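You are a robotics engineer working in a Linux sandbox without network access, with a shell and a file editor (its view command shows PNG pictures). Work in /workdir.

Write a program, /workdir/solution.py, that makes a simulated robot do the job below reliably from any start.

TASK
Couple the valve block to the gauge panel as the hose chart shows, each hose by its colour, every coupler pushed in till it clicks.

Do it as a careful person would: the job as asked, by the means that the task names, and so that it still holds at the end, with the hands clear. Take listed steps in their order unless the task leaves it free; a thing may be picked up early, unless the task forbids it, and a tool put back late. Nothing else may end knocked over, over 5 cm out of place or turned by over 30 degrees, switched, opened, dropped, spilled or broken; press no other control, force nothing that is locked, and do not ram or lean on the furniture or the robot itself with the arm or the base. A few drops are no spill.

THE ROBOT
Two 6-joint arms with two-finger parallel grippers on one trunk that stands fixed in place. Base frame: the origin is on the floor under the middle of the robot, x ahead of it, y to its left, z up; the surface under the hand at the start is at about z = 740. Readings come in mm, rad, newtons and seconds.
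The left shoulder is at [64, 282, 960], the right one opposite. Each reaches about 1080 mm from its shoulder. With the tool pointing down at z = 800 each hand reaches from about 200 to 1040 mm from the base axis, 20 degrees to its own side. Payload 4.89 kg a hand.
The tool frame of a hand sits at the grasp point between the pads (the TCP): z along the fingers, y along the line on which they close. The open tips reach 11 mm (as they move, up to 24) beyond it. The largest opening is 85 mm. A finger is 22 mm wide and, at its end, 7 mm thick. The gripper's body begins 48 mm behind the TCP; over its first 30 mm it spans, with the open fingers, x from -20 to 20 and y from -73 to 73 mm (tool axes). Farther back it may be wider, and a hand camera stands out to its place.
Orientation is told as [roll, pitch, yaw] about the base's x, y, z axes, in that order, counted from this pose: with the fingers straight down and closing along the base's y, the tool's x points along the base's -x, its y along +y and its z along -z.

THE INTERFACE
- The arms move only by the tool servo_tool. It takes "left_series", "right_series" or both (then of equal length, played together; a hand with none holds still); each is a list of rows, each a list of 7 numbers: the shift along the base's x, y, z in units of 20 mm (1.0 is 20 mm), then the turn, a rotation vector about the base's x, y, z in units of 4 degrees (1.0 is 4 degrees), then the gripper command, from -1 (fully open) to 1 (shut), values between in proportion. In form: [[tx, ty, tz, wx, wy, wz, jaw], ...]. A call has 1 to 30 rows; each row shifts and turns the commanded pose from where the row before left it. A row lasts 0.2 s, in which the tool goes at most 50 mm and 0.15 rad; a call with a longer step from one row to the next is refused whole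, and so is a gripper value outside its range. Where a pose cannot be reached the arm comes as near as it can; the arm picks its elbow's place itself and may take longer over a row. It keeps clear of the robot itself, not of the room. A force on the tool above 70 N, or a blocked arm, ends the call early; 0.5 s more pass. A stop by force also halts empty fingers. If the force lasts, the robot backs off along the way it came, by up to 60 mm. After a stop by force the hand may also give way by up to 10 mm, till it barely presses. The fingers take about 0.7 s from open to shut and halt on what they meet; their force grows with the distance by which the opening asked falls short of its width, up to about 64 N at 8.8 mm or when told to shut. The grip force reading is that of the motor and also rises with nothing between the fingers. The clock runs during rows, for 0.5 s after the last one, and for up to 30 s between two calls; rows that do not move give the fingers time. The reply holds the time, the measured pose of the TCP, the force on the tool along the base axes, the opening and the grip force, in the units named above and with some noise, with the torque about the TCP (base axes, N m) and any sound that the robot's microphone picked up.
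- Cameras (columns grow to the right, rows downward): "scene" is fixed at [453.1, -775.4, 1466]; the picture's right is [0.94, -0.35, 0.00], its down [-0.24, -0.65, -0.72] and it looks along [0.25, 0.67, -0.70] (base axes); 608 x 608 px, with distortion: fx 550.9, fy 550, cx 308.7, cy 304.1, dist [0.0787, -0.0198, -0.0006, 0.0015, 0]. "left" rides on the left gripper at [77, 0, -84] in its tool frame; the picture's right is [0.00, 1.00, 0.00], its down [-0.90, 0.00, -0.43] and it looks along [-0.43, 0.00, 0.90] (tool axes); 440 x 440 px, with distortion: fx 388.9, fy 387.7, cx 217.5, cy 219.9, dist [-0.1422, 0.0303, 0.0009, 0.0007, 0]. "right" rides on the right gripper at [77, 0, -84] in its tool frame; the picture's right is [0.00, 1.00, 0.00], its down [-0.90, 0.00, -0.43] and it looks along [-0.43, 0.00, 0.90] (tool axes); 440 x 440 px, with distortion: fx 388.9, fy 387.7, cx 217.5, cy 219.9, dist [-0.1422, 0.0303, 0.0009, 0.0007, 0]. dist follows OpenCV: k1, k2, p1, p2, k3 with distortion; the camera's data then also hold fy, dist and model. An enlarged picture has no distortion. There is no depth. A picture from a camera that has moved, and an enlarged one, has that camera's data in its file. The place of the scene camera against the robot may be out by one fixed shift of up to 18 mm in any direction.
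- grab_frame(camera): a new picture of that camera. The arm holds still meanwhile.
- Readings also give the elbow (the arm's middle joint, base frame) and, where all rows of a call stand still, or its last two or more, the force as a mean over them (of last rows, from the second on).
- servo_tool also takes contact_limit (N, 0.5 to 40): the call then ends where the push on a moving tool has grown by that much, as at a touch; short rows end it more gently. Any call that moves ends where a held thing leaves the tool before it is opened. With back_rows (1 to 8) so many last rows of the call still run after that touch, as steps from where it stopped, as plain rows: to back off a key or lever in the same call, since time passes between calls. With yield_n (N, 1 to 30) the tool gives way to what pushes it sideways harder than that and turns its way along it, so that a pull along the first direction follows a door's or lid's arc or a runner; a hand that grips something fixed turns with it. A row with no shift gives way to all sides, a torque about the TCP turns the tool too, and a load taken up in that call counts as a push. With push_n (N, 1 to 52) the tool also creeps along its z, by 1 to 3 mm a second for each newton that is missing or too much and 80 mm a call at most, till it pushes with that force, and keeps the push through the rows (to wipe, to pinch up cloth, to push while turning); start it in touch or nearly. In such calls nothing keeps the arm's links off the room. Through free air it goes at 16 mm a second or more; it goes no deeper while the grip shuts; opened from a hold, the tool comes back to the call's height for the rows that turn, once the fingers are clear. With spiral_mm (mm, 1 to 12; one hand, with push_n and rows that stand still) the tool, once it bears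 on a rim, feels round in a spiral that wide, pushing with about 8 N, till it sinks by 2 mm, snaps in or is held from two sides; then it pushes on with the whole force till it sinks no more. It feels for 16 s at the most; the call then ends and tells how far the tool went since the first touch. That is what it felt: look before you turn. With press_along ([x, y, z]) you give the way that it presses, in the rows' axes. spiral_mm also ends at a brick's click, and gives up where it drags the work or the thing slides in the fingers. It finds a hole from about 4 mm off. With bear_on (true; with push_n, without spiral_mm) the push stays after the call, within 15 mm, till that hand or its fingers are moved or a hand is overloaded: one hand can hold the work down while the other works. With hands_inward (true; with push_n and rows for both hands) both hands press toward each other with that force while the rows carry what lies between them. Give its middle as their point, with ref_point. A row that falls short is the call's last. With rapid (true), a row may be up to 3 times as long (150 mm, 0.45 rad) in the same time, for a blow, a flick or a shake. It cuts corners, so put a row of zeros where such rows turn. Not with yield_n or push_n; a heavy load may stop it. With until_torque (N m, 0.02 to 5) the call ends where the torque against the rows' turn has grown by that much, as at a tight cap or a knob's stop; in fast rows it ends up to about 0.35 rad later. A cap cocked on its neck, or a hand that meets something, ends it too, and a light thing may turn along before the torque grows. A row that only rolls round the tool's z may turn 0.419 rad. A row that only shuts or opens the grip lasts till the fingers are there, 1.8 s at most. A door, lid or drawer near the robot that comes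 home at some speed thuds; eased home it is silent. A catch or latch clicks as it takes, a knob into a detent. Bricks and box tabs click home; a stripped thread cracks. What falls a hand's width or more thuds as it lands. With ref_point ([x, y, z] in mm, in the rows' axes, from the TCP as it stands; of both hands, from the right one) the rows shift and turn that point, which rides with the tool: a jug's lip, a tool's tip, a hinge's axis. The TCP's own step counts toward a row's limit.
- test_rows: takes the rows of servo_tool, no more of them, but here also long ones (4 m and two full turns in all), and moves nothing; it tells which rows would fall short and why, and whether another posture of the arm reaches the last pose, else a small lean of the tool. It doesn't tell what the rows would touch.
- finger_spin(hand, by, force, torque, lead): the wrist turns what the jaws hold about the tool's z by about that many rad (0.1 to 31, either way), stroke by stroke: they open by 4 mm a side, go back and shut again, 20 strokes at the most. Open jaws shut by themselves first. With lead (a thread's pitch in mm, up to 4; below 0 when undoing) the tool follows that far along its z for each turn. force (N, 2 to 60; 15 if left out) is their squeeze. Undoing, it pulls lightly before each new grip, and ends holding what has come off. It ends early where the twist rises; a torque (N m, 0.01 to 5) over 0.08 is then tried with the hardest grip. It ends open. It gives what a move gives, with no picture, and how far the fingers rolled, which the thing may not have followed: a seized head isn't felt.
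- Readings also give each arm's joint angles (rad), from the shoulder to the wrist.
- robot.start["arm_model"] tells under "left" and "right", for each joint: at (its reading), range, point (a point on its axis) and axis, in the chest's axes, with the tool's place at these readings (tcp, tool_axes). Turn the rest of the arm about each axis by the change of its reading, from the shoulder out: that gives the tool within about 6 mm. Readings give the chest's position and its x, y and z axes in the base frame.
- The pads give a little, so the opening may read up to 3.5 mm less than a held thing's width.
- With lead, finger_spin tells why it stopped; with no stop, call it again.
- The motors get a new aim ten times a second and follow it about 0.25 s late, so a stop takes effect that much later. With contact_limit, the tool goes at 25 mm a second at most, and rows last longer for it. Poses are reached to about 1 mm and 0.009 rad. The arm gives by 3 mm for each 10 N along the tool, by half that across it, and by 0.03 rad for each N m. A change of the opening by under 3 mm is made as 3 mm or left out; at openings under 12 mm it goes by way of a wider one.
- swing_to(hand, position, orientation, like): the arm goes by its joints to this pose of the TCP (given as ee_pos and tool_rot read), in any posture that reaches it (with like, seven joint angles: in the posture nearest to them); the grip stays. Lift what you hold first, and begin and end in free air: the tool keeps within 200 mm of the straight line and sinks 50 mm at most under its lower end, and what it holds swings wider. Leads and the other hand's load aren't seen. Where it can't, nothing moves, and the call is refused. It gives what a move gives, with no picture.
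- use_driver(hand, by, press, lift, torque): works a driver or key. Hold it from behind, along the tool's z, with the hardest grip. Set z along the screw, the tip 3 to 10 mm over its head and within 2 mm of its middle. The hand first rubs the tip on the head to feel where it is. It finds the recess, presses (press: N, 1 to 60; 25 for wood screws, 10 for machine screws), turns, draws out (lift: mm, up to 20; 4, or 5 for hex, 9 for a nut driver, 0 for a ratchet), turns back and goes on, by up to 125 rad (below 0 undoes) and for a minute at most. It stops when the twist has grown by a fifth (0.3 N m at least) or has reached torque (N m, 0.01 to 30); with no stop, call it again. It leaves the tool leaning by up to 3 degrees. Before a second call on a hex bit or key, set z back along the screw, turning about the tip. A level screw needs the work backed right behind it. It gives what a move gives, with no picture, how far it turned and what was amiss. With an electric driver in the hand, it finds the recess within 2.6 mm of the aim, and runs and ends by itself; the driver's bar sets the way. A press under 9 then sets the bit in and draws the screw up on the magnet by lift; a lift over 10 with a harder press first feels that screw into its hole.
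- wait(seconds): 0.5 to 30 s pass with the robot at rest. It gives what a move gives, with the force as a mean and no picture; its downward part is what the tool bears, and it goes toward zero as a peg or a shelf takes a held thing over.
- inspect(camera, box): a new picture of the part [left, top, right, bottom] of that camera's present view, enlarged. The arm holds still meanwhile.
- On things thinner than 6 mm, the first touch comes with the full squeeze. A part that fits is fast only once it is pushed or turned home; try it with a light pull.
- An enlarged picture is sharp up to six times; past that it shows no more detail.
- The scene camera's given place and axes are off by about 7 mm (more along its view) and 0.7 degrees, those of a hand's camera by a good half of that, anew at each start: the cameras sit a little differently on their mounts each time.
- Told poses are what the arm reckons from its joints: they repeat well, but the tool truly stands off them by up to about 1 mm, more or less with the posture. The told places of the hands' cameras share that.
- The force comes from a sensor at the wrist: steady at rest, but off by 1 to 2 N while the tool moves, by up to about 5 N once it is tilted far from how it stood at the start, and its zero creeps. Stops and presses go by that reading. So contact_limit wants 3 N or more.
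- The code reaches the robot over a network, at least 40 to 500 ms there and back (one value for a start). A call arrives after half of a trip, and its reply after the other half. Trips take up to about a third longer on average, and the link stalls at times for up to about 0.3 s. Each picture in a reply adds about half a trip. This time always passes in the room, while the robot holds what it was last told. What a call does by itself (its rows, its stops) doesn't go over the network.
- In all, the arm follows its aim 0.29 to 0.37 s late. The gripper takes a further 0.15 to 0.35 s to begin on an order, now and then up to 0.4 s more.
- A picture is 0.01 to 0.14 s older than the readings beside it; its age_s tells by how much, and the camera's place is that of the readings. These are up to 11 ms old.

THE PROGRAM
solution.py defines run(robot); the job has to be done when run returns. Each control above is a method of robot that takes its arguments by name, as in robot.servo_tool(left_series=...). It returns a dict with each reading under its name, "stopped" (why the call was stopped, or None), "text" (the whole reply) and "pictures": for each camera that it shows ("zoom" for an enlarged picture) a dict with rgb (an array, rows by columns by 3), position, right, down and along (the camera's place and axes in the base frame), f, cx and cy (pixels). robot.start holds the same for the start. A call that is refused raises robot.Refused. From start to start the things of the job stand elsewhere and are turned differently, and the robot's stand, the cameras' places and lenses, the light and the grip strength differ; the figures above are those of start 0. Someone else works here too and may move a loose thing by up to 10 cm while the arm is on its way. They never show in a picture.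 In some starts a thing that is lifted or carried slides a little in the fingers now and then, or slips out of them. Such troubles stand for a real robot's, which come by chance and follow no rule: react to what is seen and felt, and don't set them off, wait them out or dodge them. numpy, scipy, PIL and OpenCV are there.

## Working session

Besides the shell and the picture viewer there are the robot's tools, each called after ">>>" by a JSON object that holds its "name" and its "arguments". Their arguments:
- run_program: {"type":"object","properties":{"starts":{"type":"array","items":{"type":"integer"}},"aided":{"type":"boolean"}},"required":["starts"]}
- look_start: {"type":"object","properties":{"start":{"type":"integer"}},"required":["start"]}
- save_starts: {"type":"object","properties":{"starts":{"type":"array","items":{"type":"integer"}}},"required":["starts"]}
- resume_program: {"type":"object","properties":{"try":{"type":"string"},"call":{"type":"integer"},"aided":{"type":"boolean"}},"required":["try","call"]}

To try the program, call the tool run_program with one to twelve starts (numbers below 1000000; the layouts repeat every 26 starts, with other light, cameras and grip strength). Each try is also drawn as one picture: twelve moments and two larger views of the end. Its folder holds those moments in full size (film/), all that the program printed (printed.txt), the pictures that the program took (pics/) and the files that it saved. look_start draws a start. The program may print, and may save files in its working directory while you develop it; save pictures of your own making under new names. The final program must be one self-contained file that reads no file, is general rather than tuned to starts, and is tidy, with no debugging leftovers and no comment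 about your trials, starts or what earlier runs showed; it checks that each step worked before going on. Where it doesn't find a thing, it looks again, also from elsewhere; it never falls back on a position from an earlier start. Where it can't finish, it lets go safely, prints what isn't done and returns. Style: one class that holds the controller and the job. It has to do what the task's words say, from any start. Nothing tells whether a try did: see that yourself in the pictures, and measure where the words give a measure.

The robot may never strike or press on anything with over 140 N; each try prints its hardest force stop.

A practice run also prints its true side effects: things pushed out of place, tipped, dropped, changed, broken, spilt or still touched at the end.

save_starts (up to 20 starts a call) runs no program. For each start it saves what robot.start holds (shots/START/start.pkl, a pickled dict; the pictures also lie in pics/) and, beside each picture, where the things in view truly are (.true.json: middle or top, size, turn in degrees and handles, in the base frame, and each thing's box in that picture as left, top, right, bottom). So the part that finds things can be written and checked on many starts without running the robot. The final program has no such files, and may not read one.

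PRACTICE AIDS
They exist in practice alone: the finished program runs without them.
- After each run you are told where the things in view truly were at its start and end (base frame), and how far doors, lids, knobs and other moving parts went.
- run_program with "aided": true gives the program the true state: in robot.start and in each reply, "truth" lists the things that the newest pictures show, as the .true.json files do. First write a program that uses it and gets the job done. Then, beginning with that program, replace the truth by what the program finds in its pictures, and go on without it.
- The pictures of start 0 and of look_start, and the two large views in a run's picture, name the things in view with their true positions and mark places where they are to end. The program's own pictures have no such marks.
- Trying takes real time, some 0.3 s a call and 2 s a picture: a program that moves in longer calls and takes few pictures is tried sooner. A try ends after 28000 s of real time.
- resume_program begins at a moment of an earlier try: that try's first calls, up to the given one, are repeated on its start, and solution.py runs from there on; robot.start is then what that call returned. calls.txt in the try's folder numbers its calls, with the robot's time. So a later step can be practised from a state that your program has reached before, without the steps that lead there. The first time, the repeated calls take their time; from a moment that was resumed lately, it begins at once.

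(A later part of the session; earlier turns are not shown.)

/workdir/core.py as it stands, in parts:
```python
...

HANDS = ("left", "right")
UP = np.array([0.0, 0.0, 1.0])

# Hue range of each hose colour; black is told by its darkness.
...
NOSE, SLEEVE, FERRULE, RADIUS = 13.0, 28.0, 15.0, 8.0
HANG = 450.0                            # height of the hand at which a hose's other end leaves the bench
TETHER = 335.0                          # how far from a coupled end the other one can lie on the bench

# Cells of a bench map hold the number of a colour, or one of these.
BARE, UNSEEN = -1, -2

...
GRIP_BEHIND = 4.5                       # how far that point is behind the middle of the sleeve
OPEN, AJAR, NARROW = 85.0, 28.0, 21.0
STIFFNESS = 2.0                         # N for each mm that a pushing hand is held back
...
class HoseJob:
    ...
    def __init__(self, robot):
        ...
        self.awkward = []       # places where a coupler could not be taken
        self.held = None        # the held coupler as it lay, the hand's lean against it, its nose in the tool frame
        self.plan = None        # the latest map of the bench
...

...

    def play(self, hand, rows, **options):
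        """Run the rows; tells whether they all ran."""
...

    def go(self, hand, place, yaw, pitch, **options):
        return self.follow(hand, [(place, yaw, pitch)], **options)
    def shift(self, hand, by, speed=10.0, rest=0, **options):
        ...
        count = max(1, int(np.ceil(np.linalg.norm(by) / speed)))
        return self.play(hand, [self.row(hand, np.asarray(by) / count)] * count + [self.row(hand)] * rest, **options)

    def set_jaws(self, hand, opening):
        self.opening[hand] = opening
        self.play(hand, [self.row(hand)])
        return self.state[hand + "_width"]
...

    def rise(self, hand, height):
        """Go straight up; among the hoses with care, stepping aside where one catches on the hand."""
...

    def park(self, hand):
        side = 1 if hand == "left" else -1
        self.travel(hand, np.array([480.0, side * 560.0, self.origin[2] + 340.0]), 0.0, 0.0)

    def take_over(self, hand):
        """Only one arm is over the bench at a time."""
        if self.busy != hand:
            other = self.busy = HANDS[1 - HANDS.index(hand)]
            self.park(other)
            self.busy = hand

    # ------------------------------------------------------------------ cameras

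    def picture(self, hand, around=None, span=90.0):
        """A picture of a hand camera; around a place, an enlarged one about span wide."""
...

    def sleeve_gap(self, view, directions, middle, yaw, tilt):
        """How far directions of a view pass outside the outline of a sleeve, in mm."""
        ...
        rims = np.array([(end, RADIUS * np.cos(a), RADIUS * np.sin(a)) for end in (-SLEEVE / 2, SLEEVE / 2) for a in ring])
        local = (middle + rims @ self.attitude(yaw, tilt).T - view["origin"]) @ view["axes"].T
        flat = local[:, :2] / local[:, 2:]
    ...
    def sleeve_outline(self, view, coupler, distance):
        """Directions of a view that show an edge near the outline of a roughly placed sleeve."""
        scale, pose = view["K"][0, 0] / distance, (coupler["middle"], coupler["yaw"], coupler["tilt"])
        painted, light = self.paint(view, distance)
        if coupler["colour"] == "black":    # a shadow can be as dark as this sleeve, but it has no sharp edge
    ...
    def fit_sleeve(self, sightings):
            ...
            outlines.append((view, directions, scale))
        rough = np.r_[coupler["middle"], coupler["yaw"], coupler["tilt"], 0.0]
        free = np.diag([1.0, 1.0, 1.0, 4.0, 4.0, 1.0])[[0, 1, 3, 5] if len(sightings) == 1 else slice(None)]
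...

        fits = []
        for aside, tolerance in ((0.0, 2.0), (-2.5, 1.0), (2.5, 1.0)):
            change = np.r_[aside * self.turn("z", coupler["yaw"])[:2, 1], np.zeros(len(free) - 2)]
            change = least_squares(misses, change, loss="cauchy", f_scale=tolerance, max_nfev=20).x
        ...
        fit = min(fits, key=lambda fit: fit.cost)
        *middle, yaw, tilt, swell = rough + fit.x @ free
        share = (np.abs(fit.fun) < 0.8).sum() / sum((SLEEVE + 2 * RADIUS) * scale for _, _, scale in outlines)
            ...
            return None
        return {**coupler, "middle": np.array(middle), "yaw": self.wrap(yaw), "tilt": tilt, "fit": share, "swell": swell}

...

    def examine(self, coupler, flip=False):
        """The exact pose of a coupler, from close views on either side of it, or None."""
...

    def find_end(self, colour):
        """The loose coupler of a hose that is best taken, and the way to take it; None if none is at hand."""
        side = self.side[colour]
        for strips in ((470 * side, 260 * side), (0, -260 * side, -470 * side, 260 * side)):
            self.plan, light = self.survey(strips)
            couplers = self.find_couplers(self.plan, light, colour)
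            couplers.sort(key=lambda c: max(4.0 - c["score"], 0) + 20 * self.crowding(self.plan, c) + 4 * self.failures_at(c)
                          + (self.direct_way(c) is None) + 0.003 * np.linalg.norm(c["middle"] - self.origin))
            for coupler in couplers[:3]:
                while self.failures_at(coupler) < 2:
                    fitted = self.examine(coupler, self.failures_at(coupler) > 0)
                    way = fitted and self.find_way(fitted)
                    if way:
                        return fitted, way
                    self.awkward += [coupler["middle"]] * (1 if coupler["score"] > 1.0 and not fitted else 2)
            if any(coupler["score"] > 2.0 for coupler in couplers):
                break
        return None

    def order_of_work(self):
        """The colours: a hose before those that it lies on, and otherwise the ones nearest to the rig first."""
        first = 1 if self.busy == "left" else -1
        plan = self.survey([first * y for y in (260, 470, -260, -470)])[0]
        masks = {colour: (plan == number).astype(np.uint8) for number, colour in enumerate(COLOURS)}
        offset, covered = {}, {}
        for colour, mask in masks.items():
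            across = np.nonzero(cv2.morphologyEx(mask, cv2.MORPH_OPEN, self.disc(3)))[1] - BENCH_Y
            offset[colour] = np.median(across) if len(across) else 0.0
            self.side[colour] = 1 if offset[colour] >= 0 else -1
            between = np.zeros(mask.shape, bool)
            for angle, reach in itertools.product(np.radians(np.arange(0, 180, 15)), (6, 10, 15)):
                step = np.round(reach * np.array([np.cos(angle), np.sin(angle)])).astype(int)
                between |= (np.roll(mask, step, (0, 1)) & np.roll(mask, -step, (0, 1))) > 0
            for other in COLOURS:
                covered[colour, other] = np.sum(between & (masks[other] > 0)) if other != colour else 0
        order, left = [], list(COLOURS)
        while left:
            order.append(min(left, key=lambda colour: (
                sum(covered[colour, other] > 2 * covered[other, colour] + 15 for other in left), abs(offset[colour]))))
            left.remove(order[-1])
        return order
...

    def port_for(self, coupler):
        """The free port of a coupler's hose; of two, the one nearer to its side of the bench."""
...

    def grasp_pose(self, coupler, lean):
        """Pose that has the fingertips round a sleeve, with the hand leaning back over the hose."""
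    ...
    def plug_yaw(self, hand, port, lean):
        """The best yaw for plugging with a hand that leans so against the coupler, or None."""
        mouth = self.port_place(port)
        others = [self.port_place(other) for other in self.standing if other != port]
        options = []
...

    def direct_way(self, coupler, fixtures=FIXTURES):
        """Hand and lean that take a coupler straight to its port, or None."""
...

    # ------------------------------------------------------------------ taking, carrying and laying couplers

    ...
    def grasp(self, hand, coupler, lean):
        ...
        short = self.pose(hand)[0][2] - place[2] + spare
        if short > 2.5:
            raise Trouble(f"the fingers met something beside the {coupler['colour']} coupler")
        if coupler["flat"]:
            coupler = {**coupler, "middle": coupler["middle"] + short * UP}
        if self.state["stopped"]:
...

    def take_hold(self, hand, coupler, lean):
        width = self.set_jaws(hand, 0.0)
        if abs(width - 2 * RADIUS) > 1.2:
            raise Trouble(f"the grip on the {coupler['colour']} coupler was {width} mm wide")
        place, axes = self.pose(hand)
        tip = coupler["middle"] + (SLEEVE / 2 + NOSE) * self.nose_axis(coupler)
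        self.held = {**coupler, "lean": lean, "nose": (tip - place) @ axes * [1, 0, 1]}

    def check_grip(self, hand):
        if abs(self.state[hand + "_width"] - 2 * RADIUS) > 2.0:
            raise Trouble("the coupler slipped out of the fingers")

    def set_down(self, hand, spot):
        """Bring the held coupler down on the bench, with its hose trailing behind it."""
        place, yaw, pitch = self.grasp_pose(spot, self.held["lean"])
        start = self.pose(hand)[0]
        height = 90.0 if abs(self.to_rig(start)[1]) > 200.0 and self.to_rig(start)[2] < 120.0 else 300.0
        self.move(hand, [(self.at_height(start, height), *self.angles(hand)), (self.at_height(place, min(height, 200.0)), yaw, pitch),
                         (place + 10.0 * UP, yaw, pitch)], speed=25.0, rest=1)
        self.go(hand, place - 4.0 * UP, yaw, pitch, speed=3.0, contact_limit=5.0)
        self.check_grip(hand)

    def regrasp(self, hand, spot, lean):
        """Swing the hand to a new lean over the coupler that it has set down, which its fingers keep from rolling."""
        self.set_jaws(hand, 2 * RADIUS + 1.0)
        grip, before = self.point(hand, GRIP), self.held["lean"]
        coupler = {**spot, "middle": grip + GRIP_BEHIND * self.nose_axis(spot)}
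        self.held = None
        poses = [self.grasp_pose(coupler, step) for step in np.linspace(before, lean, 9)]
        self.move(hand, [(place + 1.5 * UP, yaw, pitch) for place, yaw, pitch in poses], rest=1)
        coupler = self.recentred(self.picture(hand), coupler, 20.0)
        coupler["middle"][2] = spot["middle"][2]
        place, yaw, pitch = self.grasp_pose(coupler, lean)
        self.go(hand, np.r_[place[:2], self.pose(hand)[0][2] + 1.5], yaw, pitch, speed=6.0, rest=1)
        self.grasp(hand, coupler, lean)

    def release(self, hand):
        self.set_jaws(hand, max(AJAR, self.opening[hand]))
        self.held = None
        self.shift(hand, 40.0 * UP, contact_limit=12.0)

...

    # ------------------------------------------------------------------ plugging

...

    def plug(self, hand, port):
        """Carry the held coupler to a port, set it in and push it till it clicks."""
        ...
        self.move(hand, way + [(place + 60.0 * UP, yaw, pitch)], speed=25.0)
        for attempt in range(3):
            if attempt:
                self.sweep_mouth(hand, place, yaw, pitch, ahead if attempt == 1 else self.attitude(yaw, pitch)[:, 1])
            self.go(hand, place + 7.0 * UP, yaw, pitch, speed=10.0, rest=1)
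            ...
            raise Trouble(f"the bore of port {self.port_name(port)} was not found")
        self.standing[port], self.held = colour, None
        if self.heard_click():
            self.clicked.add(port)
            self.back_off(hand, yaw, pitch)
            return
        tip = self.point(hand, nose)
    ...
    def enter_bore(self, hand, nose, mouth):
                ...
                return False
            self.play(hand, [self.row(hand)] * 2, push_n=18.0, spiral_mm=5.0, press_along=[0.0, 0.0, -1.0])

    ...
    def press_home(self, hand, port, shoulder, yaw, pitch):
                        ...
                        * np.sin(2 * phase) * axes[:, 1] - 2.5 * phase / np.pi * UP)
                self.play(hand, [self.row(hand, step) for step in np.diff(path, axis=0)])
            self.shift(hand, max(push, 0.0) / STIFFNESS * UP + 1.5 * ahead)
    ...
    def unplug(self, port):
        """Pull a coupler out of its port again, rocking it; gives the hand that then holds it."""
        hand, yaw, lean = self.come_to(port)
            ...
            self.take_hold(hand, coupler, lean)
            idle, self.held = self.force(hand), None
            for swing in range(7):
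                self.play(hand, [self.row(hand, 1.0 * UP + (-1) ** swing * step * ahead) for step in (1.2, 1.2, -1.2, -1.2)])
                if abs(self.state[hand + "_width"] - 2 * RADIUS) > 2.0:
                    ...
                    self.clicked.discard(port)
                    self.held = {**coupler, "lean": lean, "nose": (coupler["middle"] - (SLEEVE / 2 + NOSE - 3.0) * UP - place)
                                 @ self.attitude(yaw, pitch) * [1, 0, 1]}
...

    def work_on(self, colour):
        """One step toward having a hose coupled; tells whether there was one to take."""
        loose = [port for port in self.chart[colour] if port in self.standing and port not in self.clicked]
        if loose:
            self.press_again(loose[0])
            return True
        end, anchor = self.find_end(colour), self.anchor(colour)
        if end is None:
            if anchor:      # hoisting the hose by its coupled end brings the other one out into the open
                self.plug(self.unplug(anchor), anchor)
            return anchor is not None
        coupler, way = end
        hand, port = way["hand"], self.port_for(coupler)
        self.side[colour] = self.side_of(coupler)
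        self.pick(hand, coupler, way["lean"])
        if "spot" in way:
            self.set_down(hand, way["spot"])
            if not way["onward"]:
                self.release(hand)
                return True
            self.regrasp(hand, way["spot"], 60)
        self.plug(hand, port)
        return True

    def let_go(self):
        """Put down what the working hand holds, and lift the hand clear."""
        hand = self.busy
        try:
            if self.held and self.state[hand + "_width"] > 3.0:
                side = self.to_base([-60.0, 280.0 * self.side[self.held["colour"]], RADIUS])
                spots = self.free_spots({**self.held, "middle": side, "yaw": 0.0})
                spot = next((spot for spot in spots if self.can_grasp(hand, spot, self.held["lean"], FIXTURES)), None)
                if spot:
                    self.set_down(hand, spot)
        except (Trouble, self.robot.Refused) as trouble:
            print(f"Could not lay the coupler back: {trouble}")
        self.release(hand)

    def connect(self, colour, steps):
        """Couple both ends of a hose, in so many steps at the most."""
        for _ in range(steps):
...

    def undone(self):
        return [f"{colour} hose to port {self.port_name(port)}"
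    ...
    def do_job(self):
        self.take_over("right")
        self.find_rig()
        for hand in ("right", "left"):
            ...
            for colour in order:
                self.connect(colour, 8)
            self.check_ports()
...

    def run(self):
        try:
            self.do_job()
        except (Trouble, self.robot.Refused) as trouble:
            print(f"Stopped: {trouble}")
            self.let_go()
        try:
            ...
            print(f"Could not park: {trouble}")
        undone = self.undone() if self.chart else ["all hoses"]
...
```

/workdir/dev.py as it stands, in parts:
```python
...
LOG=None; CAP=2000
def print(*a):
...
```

```bash
cd /workdir && cat > ed4.py <<'E'
import re
s=open('core_v3.py').read()
def rep(a,b,n=1):
    global s
    assert s.count(a)>=1,a
    s=s.replace(a,b) if n==0 else s.replace(a,b,n)
def cut(start,end,new=''):
    global s
    i=s.index(start); k=s.index(end,i); s=s[:i]+new+s[k:]
rep('''HANDS = ("left", "right")
''','''HANDS = ("left", "right")
OTHER, SIDE = {"left": "right", "right": "left"}, {"left": 1, "right": -1}
''')
cut('HANG = 450.0','\n# Cells of','''HANG = 460.0                            # how far below the hand the other end of a hoisted hose hangs
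SPAN = 220.0                            # how far apart two hands carry the ends of a hose
HOISTED, CARRIED = 590.0, 310.0         # heights of a hand that hoists a hose, and of one over the coupled hoses
''')
cut('        self.held = None        #','\n    # ----','''        # What each hand holds: the coupler's colour, the hand's lean against it, and its nose in the tool frame.
        self.held = dict.fromkeys(HANDS)
        self.parked = set()
        self.busy = "right"     # the hand that moved last
''')
# arm control
cut('    def play(self','    def go(self','''    def play(self, series, **options):
        """Run the rows given for each hand; tells whether they all ran."""
        count = max(len(rows) for rows in series.values())
        series = {hand: rows + [self.row(hand)] * (count - len(rows)) for hand, rows in series.items()}
        for first in range(0, count, 30):
            part = {hand + "_series": rows[first:first + 30] for hand, rows in series.items()}
            reply = self.note(self.robot.servo_tool(**part, **options))
            if reply["stopped"] or "out of reach" in reply["text"]:
                return False
        return True

    def rows_through(self, hand, poses, speed, least=1):
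        """Rows through poses (place, yaw, pitch), drawn in toward the arm's base where they are too far."""
        place, axes = self.pose(hand)
        last = np.r_[place, self.angles(hand)]
        rows = []
        for goal, yaw, pitch in poses:
            goal = np.r_[goal, self.unwind(hand, goal, yaw), pitch]
            change = goal - last
            count = max(least, int(np.ceil(max(np.linalg.norm(change[:3]) / speed, np.hypot(*change[3:]) / 7.5))))
            for step in range(1, count + 1):
                now = last + change * step / count
                next_place, next_axes = now[:3], self.attitude(*now[3:])
                for _ in range(4):
                    lack = 6.0 - self.posture(hand, next_place, next_axes)[0]
                    inward = (self.arms[hand]["base"] - next_place) * [1, 1, 0]
                    next_place = next_place + max(lack, 0.0) * inward / np.linalg.norm(inward)
                turn = Rotation.from_matrix(next_axes @ axes.T).as_rotvec()
                parts = int(np.ceil(max(np.linalg.norm(next_place - place) / 49, np.linalg.norm(turn) / 0.148, 0.1)))
                rows += [self.row(hand, (next_place - place) / parts, turn / parts)] * parts
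                place, axes = next_place, next_axes
            last = goal
        return rows

    def follow(self, hand, poses, speed=45.0, rest=0, **options):
        return self.play({hand: self.rows_through(hand, poses, speed) + [self.row(hand)] * rest}, **options)

''')
rep('self.play(hand, [self.row(hand, np.asarray(by) / count)] * count + [self.row(hand)] * rest, **options)','self.play({hand: [self.row(hand, np.asarray(by) / count)] * count + [self.row(hand)] * rest}, **options)')
rep('self.play(hand, [self.row(hand)])','self.play({hand: [self.row(hand)]})')
rep('self.play(hand, [self.row(hand)] * 2, push_n','self.play({hand: [self.row(hand)] * 2}, push_n')
rep('self.play(hand, [self.row(hand, step) for step in np.diff(path, axis=0)])','self.play({hand: [self.row(hand, step) for step in np.diff(path, axis=0)]})')
rep('self.play(hand, [self.row(hand, 1.0 * UP + (-1) ** swing * step * ahead) for step in (1.2, 1.2, -1.2, -1.2)])','self.play({hand: [self.row(hand, UP + (-1) ** swing * step * ahead) for step in (1.2, 1.2, -1.2, -1.2)]})')
rep('''    def rise(self''','''    def move_together(self, poses):
        """Take each of these hands to its pose, all in step."""
        count = max(len(self.rows_through(hand, [pose], 22.0)) for hand, pose in poses.items())
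        if not self.play({hand: self.rows_through(hand, [pose], 22.0, count) for hand, pose in poses.items()}):
            raise Trouble("the arms were held up on their way")

    def rise(self''')
cut('    def park(self','    # ------------------------------------------------------------------ cameras','''    def park(self, hand):
        if hand not in self.parked:
            self.rise(hand, 340.0)
            self.move(hand, [(np.array([480.0, SIDE[hand] * 560.0, self.origin[2] + 340.0]), 0.0, 0.0)])
            self.parked.add(hand)

    def take_over(self, hand):
        """Get the other arm out of the way, unless it holds a hose."""
        if not self.held[OTHER[hand]]:
            self.park(OTHER[hand])
        self.parked.discard(hand)
        self.busy = hand

''')
# sleeve fit with free axis
cut('    def sleeve_gap(self','        local = (middle + rims','''    def sleeve_gap(self, view, directions, middle, axes):
        """How far directions of a view pass outside the outline of a sleeve, in mm."""
        ring = np.linspace(0, 2 * np.pi, 24, endpoint=False)
        rims = np.array([(end, RADIUS * np.cos(a), RADIUS * np.sin(a)) for end in (-SLEEVE / 2, SLEEVE / 2) for a in ring])
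''')
rep('local = (middle + rims @ self.attitude(yaw, tilt).T - view','local = (middle + rims @ axes.T - view')
rep('(coupler["middle"], coupler["yaw"], coupler["tilt"])\n        painted','(coupler["middle"], self.attitude(coupler["yaw"], coupler["tilt"]))\n        painted')
cut('        rough = np.r_[coupler["middle"]','        fits = []','''        rough = self.attitude(coupler["yaw"], coupler["tilt"])
        free = np.diag([1.0, 1.0, 1.0, 4.0, 4.0, 1.0])[[0, 1, 4, 5] if len(sightings) == 1 else slice(None)]

        def placed(change):
            *shift, tilt, slant, swell = change @ free
            return coupler["middle"] + shift, rough @ Rotation.from_rotvec([0.0, tilt, slant], degrees=True).as_matrix(), swell

        def misses(change):
            middle, axes, swell = placed(change)
            gaps = [self.sleeve_gap(view, directions, middle, axes) - swell for view, directions, _ in outlines]
            return np.r_[np.concatenate(gaps), (change @ free)[3] / 30, 3 * swell]

''')
rep('aside * self.turn("z", coupler["yaw"])[:2, 1]','aside * rough[:2, 1]')
rep('*middle, yaw, tilt, swell = rough + fit.x @ free','middle, axes, swell = placed(fit.x)')
rep('''        return {**coupler, "middle": np.array(middle), "yaw": self.wrap(yaw), "tilt": tilt, "fit": share, "swell": swell}''','''        yaw, tilt = np.degrees([np.arctan2(-axes[1, 0], -axes[0, 0]), np.arcsin(axes[2, 0])])
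        return {**coupler, "middle": middle, "yaw": yaw, "tilt": tilt, "fit": share, "swell": swell}''')
cut('    def find_end(self','    def order_of_work','''    def find_end(self, colour):
        """The lying coupler of a hose that is best taken, with a hand and a lean for it; None if none is at hand."""
        side = self.side[colour]
        for strips in ((470 * side, 260 * side), (0, -260 * side, -470 * side, 260 * side)):
            plan, light = self.survey(strips)
            couplers = self.find_couplers(plan, light, colour)
            couplers.sort(key=lambda c: max(4.0 - c["score"], 0) + 20 * self.crowding(plan, c) + 3 * self.failures_at(c)
                          + self.best_way(c)[0] + 0.003 * np.linalg.norm(c["middle"] - self.origin))
            for coupler in couplers[:3]:
                while self.failures_at(coupler) < 4:
                    fitted = self.examine(coupler, self.failures_at(coupler) % 2 == 1)
                    way = fitted and self.best_way(fitted)[1]
                    if way:
                        return fitted, *way
                    self.awkward += [coupler["middle"]] * (1 if coupler["score"] > 1.0 and not fitted else 4)
            if any(coupler["score"] > 2.0 for coupler in couplers):
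                break
        return None

    def hanging_sleeve(self, view, colour, guess):
        """The line of sight to a sleeve that hangs near a guessed place, or None."""
        distance = np.linalg.norm(guess - view["origin"])
        scale, (painted, light) = view["K"][0, 0] / distance, self.paint(view, distance)
        mask = painted == COLOURS.index(colour)
        if colour == "black":
            mask |= (painted == BARE) & (light < np.log(0.63))
        mask = cv2.morphologyEx((mask & self.unhidden(view)).astype(np.uint8), cv2.MORPH_CLOSE, self.disc(2.5 * scale))
        count, _, boxes, middles = cv2.connectedComponentsWithStats(cv2.morphologyEx(mask, cv2.MORPH_OPEN, self.disc(11 * scale)))
        options = [(np.linalg.norm(middles[piece] - self.project(view, guess)[0]) / scale, piece) for piece in range(1, count)
                   if 11 < boxes[piece, 2] / scale < 30 and 20 < boxes[piece, 3] / scale < 45]
        if not options or min(options)[0] > 110.0:
            return None
        ray = self.straighten(view, middles[min(options)[1]])[0] @ view["axes"]
        return ray / np.linalg.norm(ray)

    def find_hanging(self, hand, colour, guess):
        """The exact pose of a coupler that hangs near a guessed place, from close views of it, or None."""
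        heading, sightings = self.heading(hand, guess), []
        for aside in (25.0, -25.0, 5.0, -45.0):
            whole = self.look(hand, guess, 260.0, heading + SIDE[hand] * aside, -25.0)
            ray = self.hanging_sleeve(whole, colour, guess) if whole else None
            if ray is None:
                continue
            guess = whole["origin"] + ray * ((guess - whole["origin"]) @ ray)
            zoom = self.picture(hand, (whole, guess))
            for other_zoom, other_ray in sightings:
                gap = zoom["origin"] - other_zoom["origin"]
                ranges, miss = np.linalg.lstsq(np.c_[ray, -other_ray], -gap, rcond=None)[:2]
                coupler = {"colour": colour, "middle": zoom["origin"] + ranges[0] * ray, "yaw": heading, "tilt": -90.0}
                fitted = miss[0] < 25.0 and self.fit_sleeve([(other_zoom, coupler), (zoom, coupler)])
                if fitted and fitted["tilt"] < -60.0:
                    return fitted
            sightings.append((zoom, ray))
        return None

''')
cut('    def port_for(self','    def grasp_pose','''    def free_ports(self, colour):
        return [port for port in self.chart[colour] if port not in self.standing]

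''')
cut('    def direct_way(self','    # ------------------------------------------------------------------ taking','''    def best_way(self, coupler):
        """The cost of the best way to take a lying coupler, and its hand and lean or None."""
        free, ways = self.free_ports(coupler["colour"]), [(10.0, None)]
        for (far, hand), lean in itertools.product(enumerate(self.hands_by_distance(coupler["middle"])), range(0, 61, 5)):
            if not self.can_grasp(hand, coupler, lean, FIXTURES):
                continue
            among_loops = bool(self.standing) and not self.can_grasp(hand, coupler, lean, FIXTURES + LOOPS)
            plugs = [self.plug_yaw(hand, port, lean) is not None for port in free]
            if len(free) == 1:
                cost = 0.0 if plugs[0] and not among_loops else np.inf
            else:
                onward = any(plugs[n] and self.plug_yaw(OTHER[hand], free[1 - n], LEAN) is not None for n in (0, 1))
                cost = 2.0 * (not onward) + 3.0 * among_loops
            ways.append((cost + 2.5 * far + abs(lean - 35) / 100, (hand, lean)))
        return min(ways, key=lambda way: way[0])

    def share_out(self, colour):
        """Which of the hands that hold a hose is to plug which of its free ports, the gauge port first; or None."""
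        holders = [hand for hand in (self.busy, OTHER[self.busy]) if self.held[hand]]
        for hands in itertools.permutations(holders):
            pairs = list(zip(hands, self.free_ports(colour)))
            if all(self.held[hand]["sound"] and self.plug_yaw(hand, port, self.held[hand]["lean"]) is not None
                   for hand, port in pairs):
                return pairs
        return None

''')
rep('''OPEN, AJAR, NARROW''','''LEAN = 57.0                             # how far a hand leans back over a hose that it is free to take as it likes
OPEN, AJAR, NARROW''')
rep('''        if short > 2.5:
            raise''','''        if short > 2.5:
            self.opening[hand] = 48.0       # a finger that rests on something shoves it aside
            self.shift(hand, -4.0 * UP, speed=1.5, rest=2)
            raise''')
cut('    def take_hold(self','    # ------------------------------------------------------------------ plugging','''    def take_hold(self, hand, coupler, lean):
        width = self.set_jaws(hand, 0.0)
        if not self.holds_sleeve(hand):
            raise Trouble(f"the grip on the {coupler['colour']} coupler was {width} mm wide")
        place, axes = self.pose(hand)
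        tip = coupler["middle"] + (SLEEVE / 2 + NOSE) * self.nose_axis(coupler)
        self.held[hand] = {"colour": coupler["colour"], "lean": lean, "nose": (tip - place) @ axes * [1, 0, 1], "sound": True}

    def holds_sleeve(self, hand):
        return -1.2 < self.state[hand + "_width"] - 2 * RADIUS < 1.8

    def check_grip(self, hand):
        if not self.holds_sleeve(hand):
            raise Trouble("the coupler slipped out of the fingers")

    def hoist(self, hand):
        """Lift a hose by the held end till it hangs free beside the rig; gives the place of its other end, roughly."""
        self.take_over(hand)
        side, pitch = SIDE[hand], float(np.clip(self.held[hand]["lean"] - 60.0, -45.0, -30.0))
        x, y, z = self.to_rig(self.pose(hand)[0])
        way = [(self.to_base([max(x, -70.0), y, max(z, 140.0)]), *self.angles(hand)),
               (self.to_base([max(x, -70.0), y, HOISTED]), 0.0, pitch)]
        if side * y < 150.0:    # the hanging end is to pass in front of the coupled hoses
            way += [(self.to_base([-130.0, across, HOISTED]), 0.0, pitch) for across in (y, side * 220.0)]
        top = self.to_base([-50.0, side * 330.0, HOISTED])
        self.move(hand, way + [(top, -15.0 * side, pitch)], speed=25.0, contact_limit=18.0)
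        self.note(self.robot.wait(seconds=4.0))
        self.check_grip(hand)
        return self.pose(hand)[0] + self.turn("z", -15.0 * side) @ [55.0, 0.0, -HANG]

    def take_hanging(self, hand, guess):
        """Take the hanging end of the hose that the other hand has hoisted, and bring the two hands side by side."""
        holder = OTHER[hand]
        colour = self.held[holder]["colour"]
        coupler = self.find_hanging(hand, colour, guess) or self.find_hanging(hand, colour, guess + 90.0 * UP)
        if coupler is None:
            self.held[holder]["sound"] = False
            raise Trouble(f"the hanging end of the {colour} hose was not found")
        yaw, nose = 0.8 * self.heading(hand, coupler["middle"]), self.nose_axis(coupler)
        ahead = self.turn("z", yaw)[:, 0]
        coupler = {**coupler, "yaw": yaw, "tilt": np.degrees(np.arctan2(nose[2], -nose @ ahead))}
        place, _, pitch = self.grasp_pose(coupler, LEAN)
        self.opening[hand] = 40.0
        self.move(hand, [(place - 70.0 * ahead, yaw, pitch)], speed=20.0)
        self.move(hand, [(place, yaw, pitch)], speed=8.0, rest=1)
        self.take_hold(hand, coupler, LEAN)
        top = self.pose(holder)[0]
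        beside = self.at_height(top + SIDE[hand] * SPAN * self.rig_axes[:, 1], CARRIED)
        self.move(hand, [(beside, 0.0, LEAN - 90.0)], speed=20.0)
        self.move(holder, [(self.at_height(top, CARRIED), *self.angles(holder))], speed=20.0)
        self.check_grip(hand)

    def carry(self, hand, place, yaw, pitch):
        """Take a held coupler to a pose over a place, above the coupled hoses; a hand on the other end keeps beside it."""
        other = OTHER[hand]
        self.take_over(hand)
        start = self.pose(hand)[0]
        x, y, z = self.to_rig(start)
        if z < CARRIED - 40.0:
            inward = self.to_base([x, np.clip(y, -220.0, 220.0), CARRIED])
            self.move(hand, [(self.at_height(start, max(z, 130.0)), *self.angles(hand)), (inward, yaw, pitch)], speed=25.0)
        poses = {hand: (self.at_height(place, CARRIED), yaw, pitch)}
        if self.held[other]:
            poses[other] = (self.at_height(place + SIDE[other] * SPAN * self.rig_axes[:, 1], CARRIED),
                            -25.0 * SIDE[other], max(self.held[other]["lean"] - 90.0, -50.0))
        self.move_together(poses)

    def lay_down(self, hand):
        """Put a held coupler down on the bench, as far out as its hose allows."""
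        anchor, pitch = self.anchor(self.held[hand]["colour"]), max(self.held[hand]["lean"] - 90.0, -50.0)
        if anchor:
            y = self.label_place(*anchor)[1] + 130.0 * SIDE[hand]
        else:
            y = (SPAN if self.held[OTHER[hand]] else 420.0) * SIDE[hand]
        spot = self.to_base([-90.0, y, 45.0])
        self.carry(hand, spot, 0.0, pitch)
        self.go(hand, spot, 0.0, pitch, speed=15.0, contact_limit=10.0)
        self.release(hand)

    def release(self, hand):
        self.set_jaws(hand, max(AJAR, self.opening[hand]))
        self.held[hand] = None
        self.shift(hand, 40.0 * UP, contact_limit=12.0)

''')
cut('    def plug(self','        for attempt in range(3)','''    def nose_in_hand(self, hand):
        """Where the tip of the held coupler is in the tool frame, after a look whether it has slid along."""
        held, (yaw, pitch) = self.held[hand], self.angles(hand)
        coupler = {"colour": held["colour"], "yaw": yaw, "tilt": pitch - held["lean"]}
        coupler["middle"] = self.point(hand, held["nose"]) - (SLEEVE / 2 + NOSE) * self.nose_axis(coupler)
        slid = self.sleeve_front(self.picture(hand), coupler, 10.0) or 0.0
        return held["nose"] + (abs(slid) > 1.5) * slid * self.nose_axis(coupler) @ self.pose(hand)[1]

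    def plug(self, hand, port):
        """Carry the held coupler to a port, set it in and push it till it clicks."""
        held = self.held[hand]
        yaw, pitch = self.plug_yaw(hand, port, held["lean"]), held["lean"] - 90.0
        mouth, axes, ahead = self.port_place(port, hand), self.attitude(yaw, pitch), self.turn("z", yaw)[:, 0]
        self.carry(hand, mouth - axes @ held["nose"], yaw, pitch)
        self.move(hand, [(mouth - axes @ held["nose"] + 60.0 * UP, yaw, pitch)], speed=20.0, rest=1)
        self.check_grip(hand)
        nose = self.nose_in_hand(hand)
        place, held["sound"] = mouth - axes @ nose, False
''')
rep('ahead if attempt == 1 else self.attitude(yaw, pitch)[:, 1]','ahead if attempt == 1 else axes[:, 1]')
rep('self.standing[port], self.held = colour, None','self.standing[port], self.held[hand] = held["colour"], None')
rep('''"""Pull a coupler out of its port again, rocking it; gives the hand that then holds it."""''','''"""Pull a coupler out of its port again, rocking it."""''')
rep('idle, self.held = self.force(hand), None','idle, held, self.held[hand] = self.force(hand), self.held[hand], None')
rep('''                if abs(self.state[hand + "_width"] - 2 * RADIUS) > 2.0:
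                    break''','''                if not self.holds_sleeve(hand):
                    break''')
cut('                    self.held = {**coupler, "lean": lean, "nose": (coupler','        self.back_off(hand, yaw, pitch)\n        raise Trouble(f"the coupler would','''                    self.held[hand] = held
                    self.shift(hand, 30.0 * UP)
                    return
''')
cut('    def work_on(self','    def undone','''    def work_on(self, colour):
        """One step toward having a hose coupled; tells whether there was one to take."""
        holders, free = [hand for hand in HANDS if self.held[hand]], self.free_ports(colour)
        loose = [port for port in self.chart[colour] if port in self.standing and port not in self.clicked]
        if len(holders) == 1 and len(free) == 2:
            self.take_hanging(OTHER[holders[0]], self.hoist(holders[0]))
        elif holders:
            pairs = self.share_out(colour)
            if pairs:
                self.plug(*pairs[0])
            else:       # the worst grip is given up, to take that end anew
                self.lay_down(min(holders, key=lambda hand: (self.held[hand]["sound"], self.held[hand]["lean"])))
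        elif loose:
            self.press_again(loose[0])
        else:
            end = self.find_end(colour)
            if end:
                coupler, hand, lean = end
                self.side[colour] = self.side_of(coupler)
                self.pick(hand, coupler, lean)
            elif self.anchor(colour):       # hoisting the hose by its coupled end brings the other one out
                self.unplug(self.anchor(colour))
            else:
                return False
        return True

    def recover(self):
        """After a step that failed: open and lift a hand that has no coupler rightly in its fingers."""
        for hand in set(HANDS) - self.parked:
            if not (self.held[hand] and self.holds_sleeve(hand)):
                self.release(hand)

    def let_go(self):
        """Put down whatever the hands hold."""
        for hand in HANDS:
            if self.held[hand] and not self.attempt(self.lay_down, hand) and self.held[hand]:
                self.release(hand)

    def attempt(self, step, *arguments):
        """Run a step; tells whether it worked out."""
        try:
            step(*arguments)
            return True
        except (Trouble, self.robot.Refused) as trouble:
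            print(f"Trouble: {trouble}")
            self.recover()
            return False

    def connect(self, colour, steps):
        """Couple both ends of a hose, in so many steps at the most."""
        for _ in range(steps):
            try:
                if self.clicked.issuperset(self.chart[colour]) or not self.work_on(colour):
                    break
            except (Trouble, self.robot.Refused) as trouble:
                print(f"{colour} hose: {trouble}")
                self.recover()
        self.let_go()

''')
rep('self.connect(colour, 8)','self.connect(colour, 16)')
rep('''        self.take_over("right")
        self.find_rig()''','''        self.find_rig()''')
cut('    def run(self):','        undone = self.undone()','''    def run(self):
        self.attempt(self.do_job)
        self.let_go()
        for hand in (self.busy, OTHER[self.busy]):
            self.attempt(self.park, hand)
''')
open('core.py','w').write(s)
E
python ed4.py && python -c "import core" && grep -n "self.held\b[^\[]\|self.plan\|TETHER\|self.play(hand" core.py; cat fake.py
```

```text
82:        self.held = dict.fromkeys(HANDS)
import pickle, numpy as np, sys
sys.path.insert(0,'/workdir')
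import core
np.set_printoptions(suppress=True,precision=2,linewidth=200)
class R: pass
def job(start=0):
    r=R(); r.start=pickle.load(open(f'/workdir/shots/{start}/start.pkl','rb')); j=core.HoseJob(r); return j
def load(j,f):
    v,s,t=pickle.load(open(f,'rb')); v['rgb']=v['rgb'].astype(np.float32); j.__dict__.update(s); v['truth']=t; return v
```

```bash
cd /workdir && python - <<'E'
s=open('core.py').read()
s=s.replace('''            self.held[holder]["sound"] = False
            raise Trouble(f"the hanging''','''            self.lay_down(holder)
            raise Trouble(f"the hanging''')
s=s.replace('''        side, pitch = SIDE[hand], float(np.clip(self.held[hand]["lean"] - 60.0, -45.0, -30.0))
''','''        side = self.side[self.held[hand]["colour"]] = SIDE[hand]
        pitch = np.clip(self.held[hand]["lean"] - 60.0, -45.0, -30.0)
''')
open('core.py','w').write(s)
d=open('dev.py').read()
i=d.index('    def play(self'); k=d.index('    def scene')
d=d[:i]+'''    def play(self,series,**o):
        ok=super().play(series,**o); hand=list(series)[0]
        if (not ok and ('as much as was asked' not in self.state['text'] or o.get('contact_limit',0)>15)) or 'spiral_mm' in o: self.log('!!',str([l[:260] for l in self.state['text'].split('\\n') if not l.startswith(('left_','right_','chest','time_s','left joints','right joints'))]))
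        if self.verbose: self.log('.',self.point(hand,self.verbose[0])-self.verbose[1],np.array(self.angles(hand)),self.force(hand),self.state[hand+'_width'])
        return ok
'''+d[k:]
i=d.index('    def inhand('); k=d.index('    def examine')
d=d[:i]+'''    def near(self,colour,p):
        t=[x for x in self.state.get('truth') or [] if x['name']==colour+' coupler']
        return t and min(t,key=lambda x:np.linalg.norm(np.array(x['centre'])-p))
    def nose_in_hand(self,hand):
        n=super().nose_in_hand(hand); h=self.held[hand]; p,a=self.pose(hand); yaw,pitch=self.angles(hand)
        c={'yaw':yaw,'tilt':pitch-h['lean']}; m=p+a@n-(SLEEVE/2+NOSE)*self.nose_axis(c); x=self.near(h['colour'],p)
        if x: self.log('inhand',(x['centre']-m)@self.attitude(c['yaw'],c['tilt']),x['tilt'],'w',self.state[hand+'_width'])
        return n
    def hanging_sleeve(self,view,colour,guess):
        r=super().hanging_sleeve(view,colour,guess); x=self.near(colour,guess)
        self.log('hang',r is not None,*([x['centre']-guess,self.to_rig(x['centre']),x['tilt']] if x else [])); return r
    def fit_sleeve(self,s):
        r=super().fit_sleeve(s)
        if s[0][1]['tilt']==-90:
            x=r and self.near(r['colour'],r['middle']); self.log('hangfit',r and (r['tilt'],r['fit'],r['swell']),*([r['middle']-x['centre'],self.to_rig(x['centre']),x['tilt']] if x else []))
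        return r
'''+d[k:]
d=d.replace("LOUD='work_on pick set_down regrasp hoist plug press_home let_go sweep_mouth press_again unplug'","LOUD='work_on pick lay_down hoist take_hanging plug press_home recover sweep_mouth press_again unplug'")
d=d.replace("find_way enter_bore held_sideways sleeve_front landing_spot","enter_bore held_sideways sleeve_front").replace("awkward busy held'","awkward busy held parked'")
d=d.replace("        finally: self.scene()\n","        finally: self.scene() if SCENES else None\n").replace("CAP=2000","CAP=2000; SCENES=True")
open('dev.py','w').write(d)
m=open('mkx.py').read()
m=m.replace("j.outline=j.hull_points(AJAR)","j.held=j.held or dict.fromkeys(HANDS)").replace("    if isinstance(o,(list,))","    if isinstance(o,set): return 'set(%s)'%plain(list(o))\n    if isinstance(o,(list,))")
open('mkx.py','w').write(m)
E
ls runs/020_start0/s*.pkl | head -3; grep order_of runs/020_start0/log.txt
cat > e1.py <<'E'
def run(robot):
    j=resumed(robot)
    th=j.take_hanging
    def shot(*a):
        j.scene(); return j.take_hold0(*a)
    j.take_hold0=j.take_hold; j.take_hold=shot
    try:
        for c in ('yellow','orange'): j.connect(c,4)
    except Exception: print(traceback.format_exc())
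E
python mkx.py $(ls runs/020_start0/s*.pkl | head -1) e1.py; python -c "import solution"
cat > t11.py <<'E'
from fake import *
import itertools,json,glob
j=job(0)
for ox,oy in itertools.product((660,720,780),(-145,-35,75)):
    j.origin=np.array([ox,oy,741.]); out=[]
    for row in (1,0):
        for h in core.HANDS:
            s=''
            for c in range(6):
                j.standing={(r,k):'x' for r in (0,1) for k in range(6) if (r,k)!=(row,c)}
                ok=[l for l in range(0,61) if l%5==0 or l==57 if j.plug_yaw(h,(row,c),l) is not None]
                s+=' %2s'%(min(ok) if ok else '--')+('' if not ok or 57 in ok else '!')
            out.append(h[0]+s)
    print(ox,oy,' | '.join(out))
E
python t11.py
```

```text
runs/020_start0/s0040.pkl
runs/020_start0/s0079.pkl
runs/020_start0/s0135.pkl
  72.1 c40 v18  < order_of_work (yellow orange red blue black green) cpu 0.88
660 -145 l  0 50 50 50 50 50 | r  0 50 50 50 50  0 | l  0  0  0  0  0  0 | r  0  0  0  0  0  0
660 -35 l  0 50 50 50 50 20 | r 10 50 50 50 50  0 | l  0  0  0  0  0  0 | r  0  0  0  0  0  0
660 75 l  0 50 50 50 50  0 | r 25 50 50 50 50  0 | l  0  0  0  0  0  0 | r  0  0  0  0  0  0
720 -145 l  0 50 50 50 -- -- | r  0 50 50 50 50  0 | l  0  0  0  0  0  0 | r  0  0  0  0  0  0
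720 -35 l  0 50 50 50 50 30 | r 20 50 50 50 50  0 | l  0  0  0  0  0  0 | r  0  0  0  0  0  0
720 75 l  0 50 50 50 50 15 | r 50 50 50 50 50  0 | l  0  0  0  0  0  0 | r  0  0  0  0  0  0
780 -145 l  0 50 57 -- -- -- | r 15 50 50 50 50  0 | l  0  0  0  0  0  0 | r  0  0  0  0  0  0
780 -35 l  0 50 50 50 57 -- | r 30 50 50 50 50  0 | l  0  0  0  0  0  0 | r  0  0  0  0  0  0
780 75 l  0 50 50 50 50 25 | r -- -- 50 50 50  0 | l  0  0  0  0  0  0 | r  0  0  0  0  0  0
```

```bash
cd /workdir && python - <<'E'
s=open('core.py').read()
s=s.replace('''        mouth = self.port_place(port)
        others =''','''        if lean < LEAST_LEAN[port[0]]:
            return None
        mouth = self.port_place(port)
        others =''')
s=s.replace('''OPEN, AJAR, NARROW =''','''LEAST_LEAN = (20.0, 50.0)               # the lean that it needs for a valve port and for a gauge port
OPEN, AJAR, NARROW =''')
open('core.py','w').write(s)
E
python mkx.py runs/020_start0/s0040.pkl e1.py; python -c "import solution"
```

```text
(no output)
```

>>> {"name": "resume_program", "arguments": {"try": "020_start0", "call": 40, "aided": true}}

```text
start 0: the program ran to its end; ended at 446 s after 161 calls; force stops 0; side effects: none; picture: runs/021_start0/film.png
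truly, at the start (base frame, mm): red test hose middle [862.0, -336.0, 743.0]; red coupler middle [711.0, -310.0, 748.0], turned -92.0 degrees; red coupler middle [710.0, -350.0, 748.0], turned -92.0 degrees; blue test hose middle [831.0, 292.0, 745.0]; blue coupler middle [730.0, 408.0, 748.0], turned -126.0 degrees; blue coupler middle [705.0, 377.0, 748.0], turned -132.0 degrees; yellow test hose middle [770.0, 177.0, 743.0]; yellow coupler middle [619.0, 203.0, 748.0], turned -92.0 degrees; yellow coupler middle [616.0, 163.0, 748.0], turned -92.0 degrees; green test hose middle [743.0, -470.0, 743.0]; green coupler middle [590.0, -459.0, 748.0], turned -86.0 degrees; green coupler middle [592.0, -499.0, 748.0], turned -86.0 degrees; black test hose middle [861.0, 318.0, 745.0]; black coupler middle [708.0, 322.0, 748.0], turned -86.0 degrees; black coupler middle [714.0, 284.0, 748.0], turned -90.0 degrees; orange test hose middle [740.0, -259.0, 743.0]
truly, at the end (base frame, mm): red test hose middle [862.0, -336.0, 743.0]; red coupler middle [711.0, -310.0, 748.0], turned -92.0 degrees; red coupler middle [710.0, -350.0, 748.0], turned -92.0 degrees; blue test hose middle [831.0, 293.0, 745.0]; blue coupler middle [730.0, 409.0, 748.0], turned -126.0 degrees; blue coupler middle [705.0, 377.0, 748.0], turned -132.0 degrees; yellow test hose middle [832.0, 7.0, 852.0]; yellow coupler middle [698.0, -7.0, 812.0], turned -90.0 degrees; yellow coupler middle [836.0, -111.0, 804.0], turned 31.0 degrees; green test hose middle [743.0, -470.0, 743.0]; green coupler middle [590.0, -459.0, 748.0], turned -86.0 degrees; green coupler middle [592.0, -499.0, 748.0], turned -86.0 degrees; black test hose middle [861.0, 318.0, 745.0]; black coupler middle [708.0, 322.0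, 749.0], turned -86.0 degrees; black coupler middle [714.0, 284.0, 748.0], turned -90.0 degrees; orange test hose middle [830.0, -166.0, 855.0]
truly, parts that move: parts scale tare button slides from 0 (shut) to 2 (open) mm: -0 at the start, -0 to -0 on the way, -0 at the end
```

```bash
cd /workdir; grep -v '  \. \[' runs/021_start0/log.txt | sed 's/   */ /g' | cut -c1-240
```

```text
 72.5 c0 v0 > work_on yellow
 88.3 c12 v6 err [-1.9 1.3 0.6] -0.37 90
 88.3 c12 v6 rig [-81. 234. 8.] -2 0
 88.3 c12 v6 < examine {yellow [617.1 204.3 748.6] 0.00 -2.4 3.7 0.98 0.10 True} cpu 0.78
 88.3 c12 v6 > pick left {yellow [617.1 204.3 748.6] 0.00 -2.4 3.7 0.98 0.10 True} 35
 102.7 c21 v7 < work_on True cpu 2.0
 102.7 c21 v7 > work_on yellow
 102.7 c21 v7 > hoist left
 134.2 c23 v7 < hoist [701.3 287. 870.8] cpu 0.03
 134.2 c23 v7 > take_hanging right [701.3 287. 870.8]
 139.2 c25 v8 hang True [ 17.7 -11. -6.8] [ 21. 305.4 123.4] 2
 143.0 c28 v10 hang True [12.7 3.5 -7.1] [ 21. 305.4 123.4] 2
 143.0 c29 v11 hangfit (-88.2 0.73 -0.01) [ 0.5 0.8 -1.2] [ 21. 305.4 123.4] 2
 160.2 c36 v11 < work_on True cpu 0.31
 160.2 c36 v11 > work_on yellow
 160.2 c36 v11 > plug right (1 4)
 167.1 c39 v12 < sleeve_front 1.00 cpu 0.01
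 167.1 c39 v12 inhand [-1.4 -0.3 -0.7] 1 w 17.2
 178.7 c45 v12 < held_sideways True cpu 0.01
 178.7 c45 v12 < enter_bore True cpu 0.01
 178.7 c45 v12 > press_home right (1 4) [ 836.9 -111. 822.9] 0 -33.0
 195.3 c54 v12 HEARD snap
 204.7 c59 v12 < work_on True cpu 0.13
 204.7 c59 v12 > work_on yellow
 204.7 c59 v12 > plug left (0 2)
 221.6 c64 v13 < sleeve_front -1.50 cpu 0.01
 221.6 c64 v13 inhand [-1.9 -0.4 -0.3] 1 w 16.0
 233.7 c70 v13 < held_sideways True cpu 0.01
 233.7 c70 v13 < enter_bore True cpu 0.01
 233.7 c70 v13 > press_home left (0 2) [698. -6.2 829. ] 0 -55.0
 239.1 c74 v13 HEARD snap
 247.8 c79 v13 < work_on True cpu 0.11
 247.8 c79 v13 > work_on orange
 275.5 c93 v19 err [-1.2 0.3 0.6] -0.20 90
 275.5 c93 v19 rig [-108. -267. 8.] 7 0
 275.5 c93 v19 < examine {orange [ 590.8 -296.7 748.6] 0.00 6.8 3.4 0.98 0.08 True} cpu 0.69
 275.5 c93 v19 > pick right {orange [ 590.8 -296.7 748.6] 0.00 6.8 3.4 0.98 0.08 True} 35
 297.9 c103 v20 < work_on True cpu 1.85
 297.9 c103 v20 > work_on orange
 297.9 c103 v20 > hoist right
 328.2 c105 v20 < hoist [ 701.7 -345.8 870.7] cpu 0.03
 328.2 c105 v20 > take_hanging left [ 701.7 -345.8 870.7]
 333.6 c107 v21 hang True [16.3 11.8 -8.7] [ 19.2 -304.6 121.4] 2
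 342.4 c111 v23 hang True [12.1 -3.1 -6.7] [ 19.2 -303.6 121.4] 2
 342.4 c112 v24 hangfit (-88.3 0.73 -0.09) [-0.2 0.8 -0.7] [ 19.2 -303.6 121.4] 2
 359.1 c119 v24 < work_on True cpu 0.29
 359.1 c119 v24 > work_on orange
 359.1 c119 v24 > plug left (1 3)
 365.4 c122 v25 < sleeve_front 0.50 cpu 0.01
 365.4 c122 v25 inhand [-0.4 -0.7 0.3] 2 w 17.2
 377.1 c128 v25 < held_sideways True cpu 0.01
 377.1 c128 v25 < enter_bore True cpu 0.01
 377.1 c128 v25 > press_home left (1 3) [836.1 -56. 823.5] 10 -33.0
 391.5 c136 v25 HEARD snap
 400.9 c141 v25 < work_on True cpu 0.13
 400.9 c141 v25 > work_on orange
 400.9 c141 v25 > plug right (0 5)
 418.6 c146 v26 < sleeve_front 0.25 cpu 0.02
 418.6 c146 v26 inhand [ 79.6 87.8 137.6] 2 w 16.0
 430.4 c152 v26 < held_sideways True cpu 0.01
 430.4 c152 v26 < enter_bore True cpu 0.01
 430.4 c152 v26 > press_home right (0 5) [ 699. -145. 829.9] 0 -55.0
 435.9 c156 v26 HEARD snap
 444.8 c161 v26 < work_on True cpu 0.11
```

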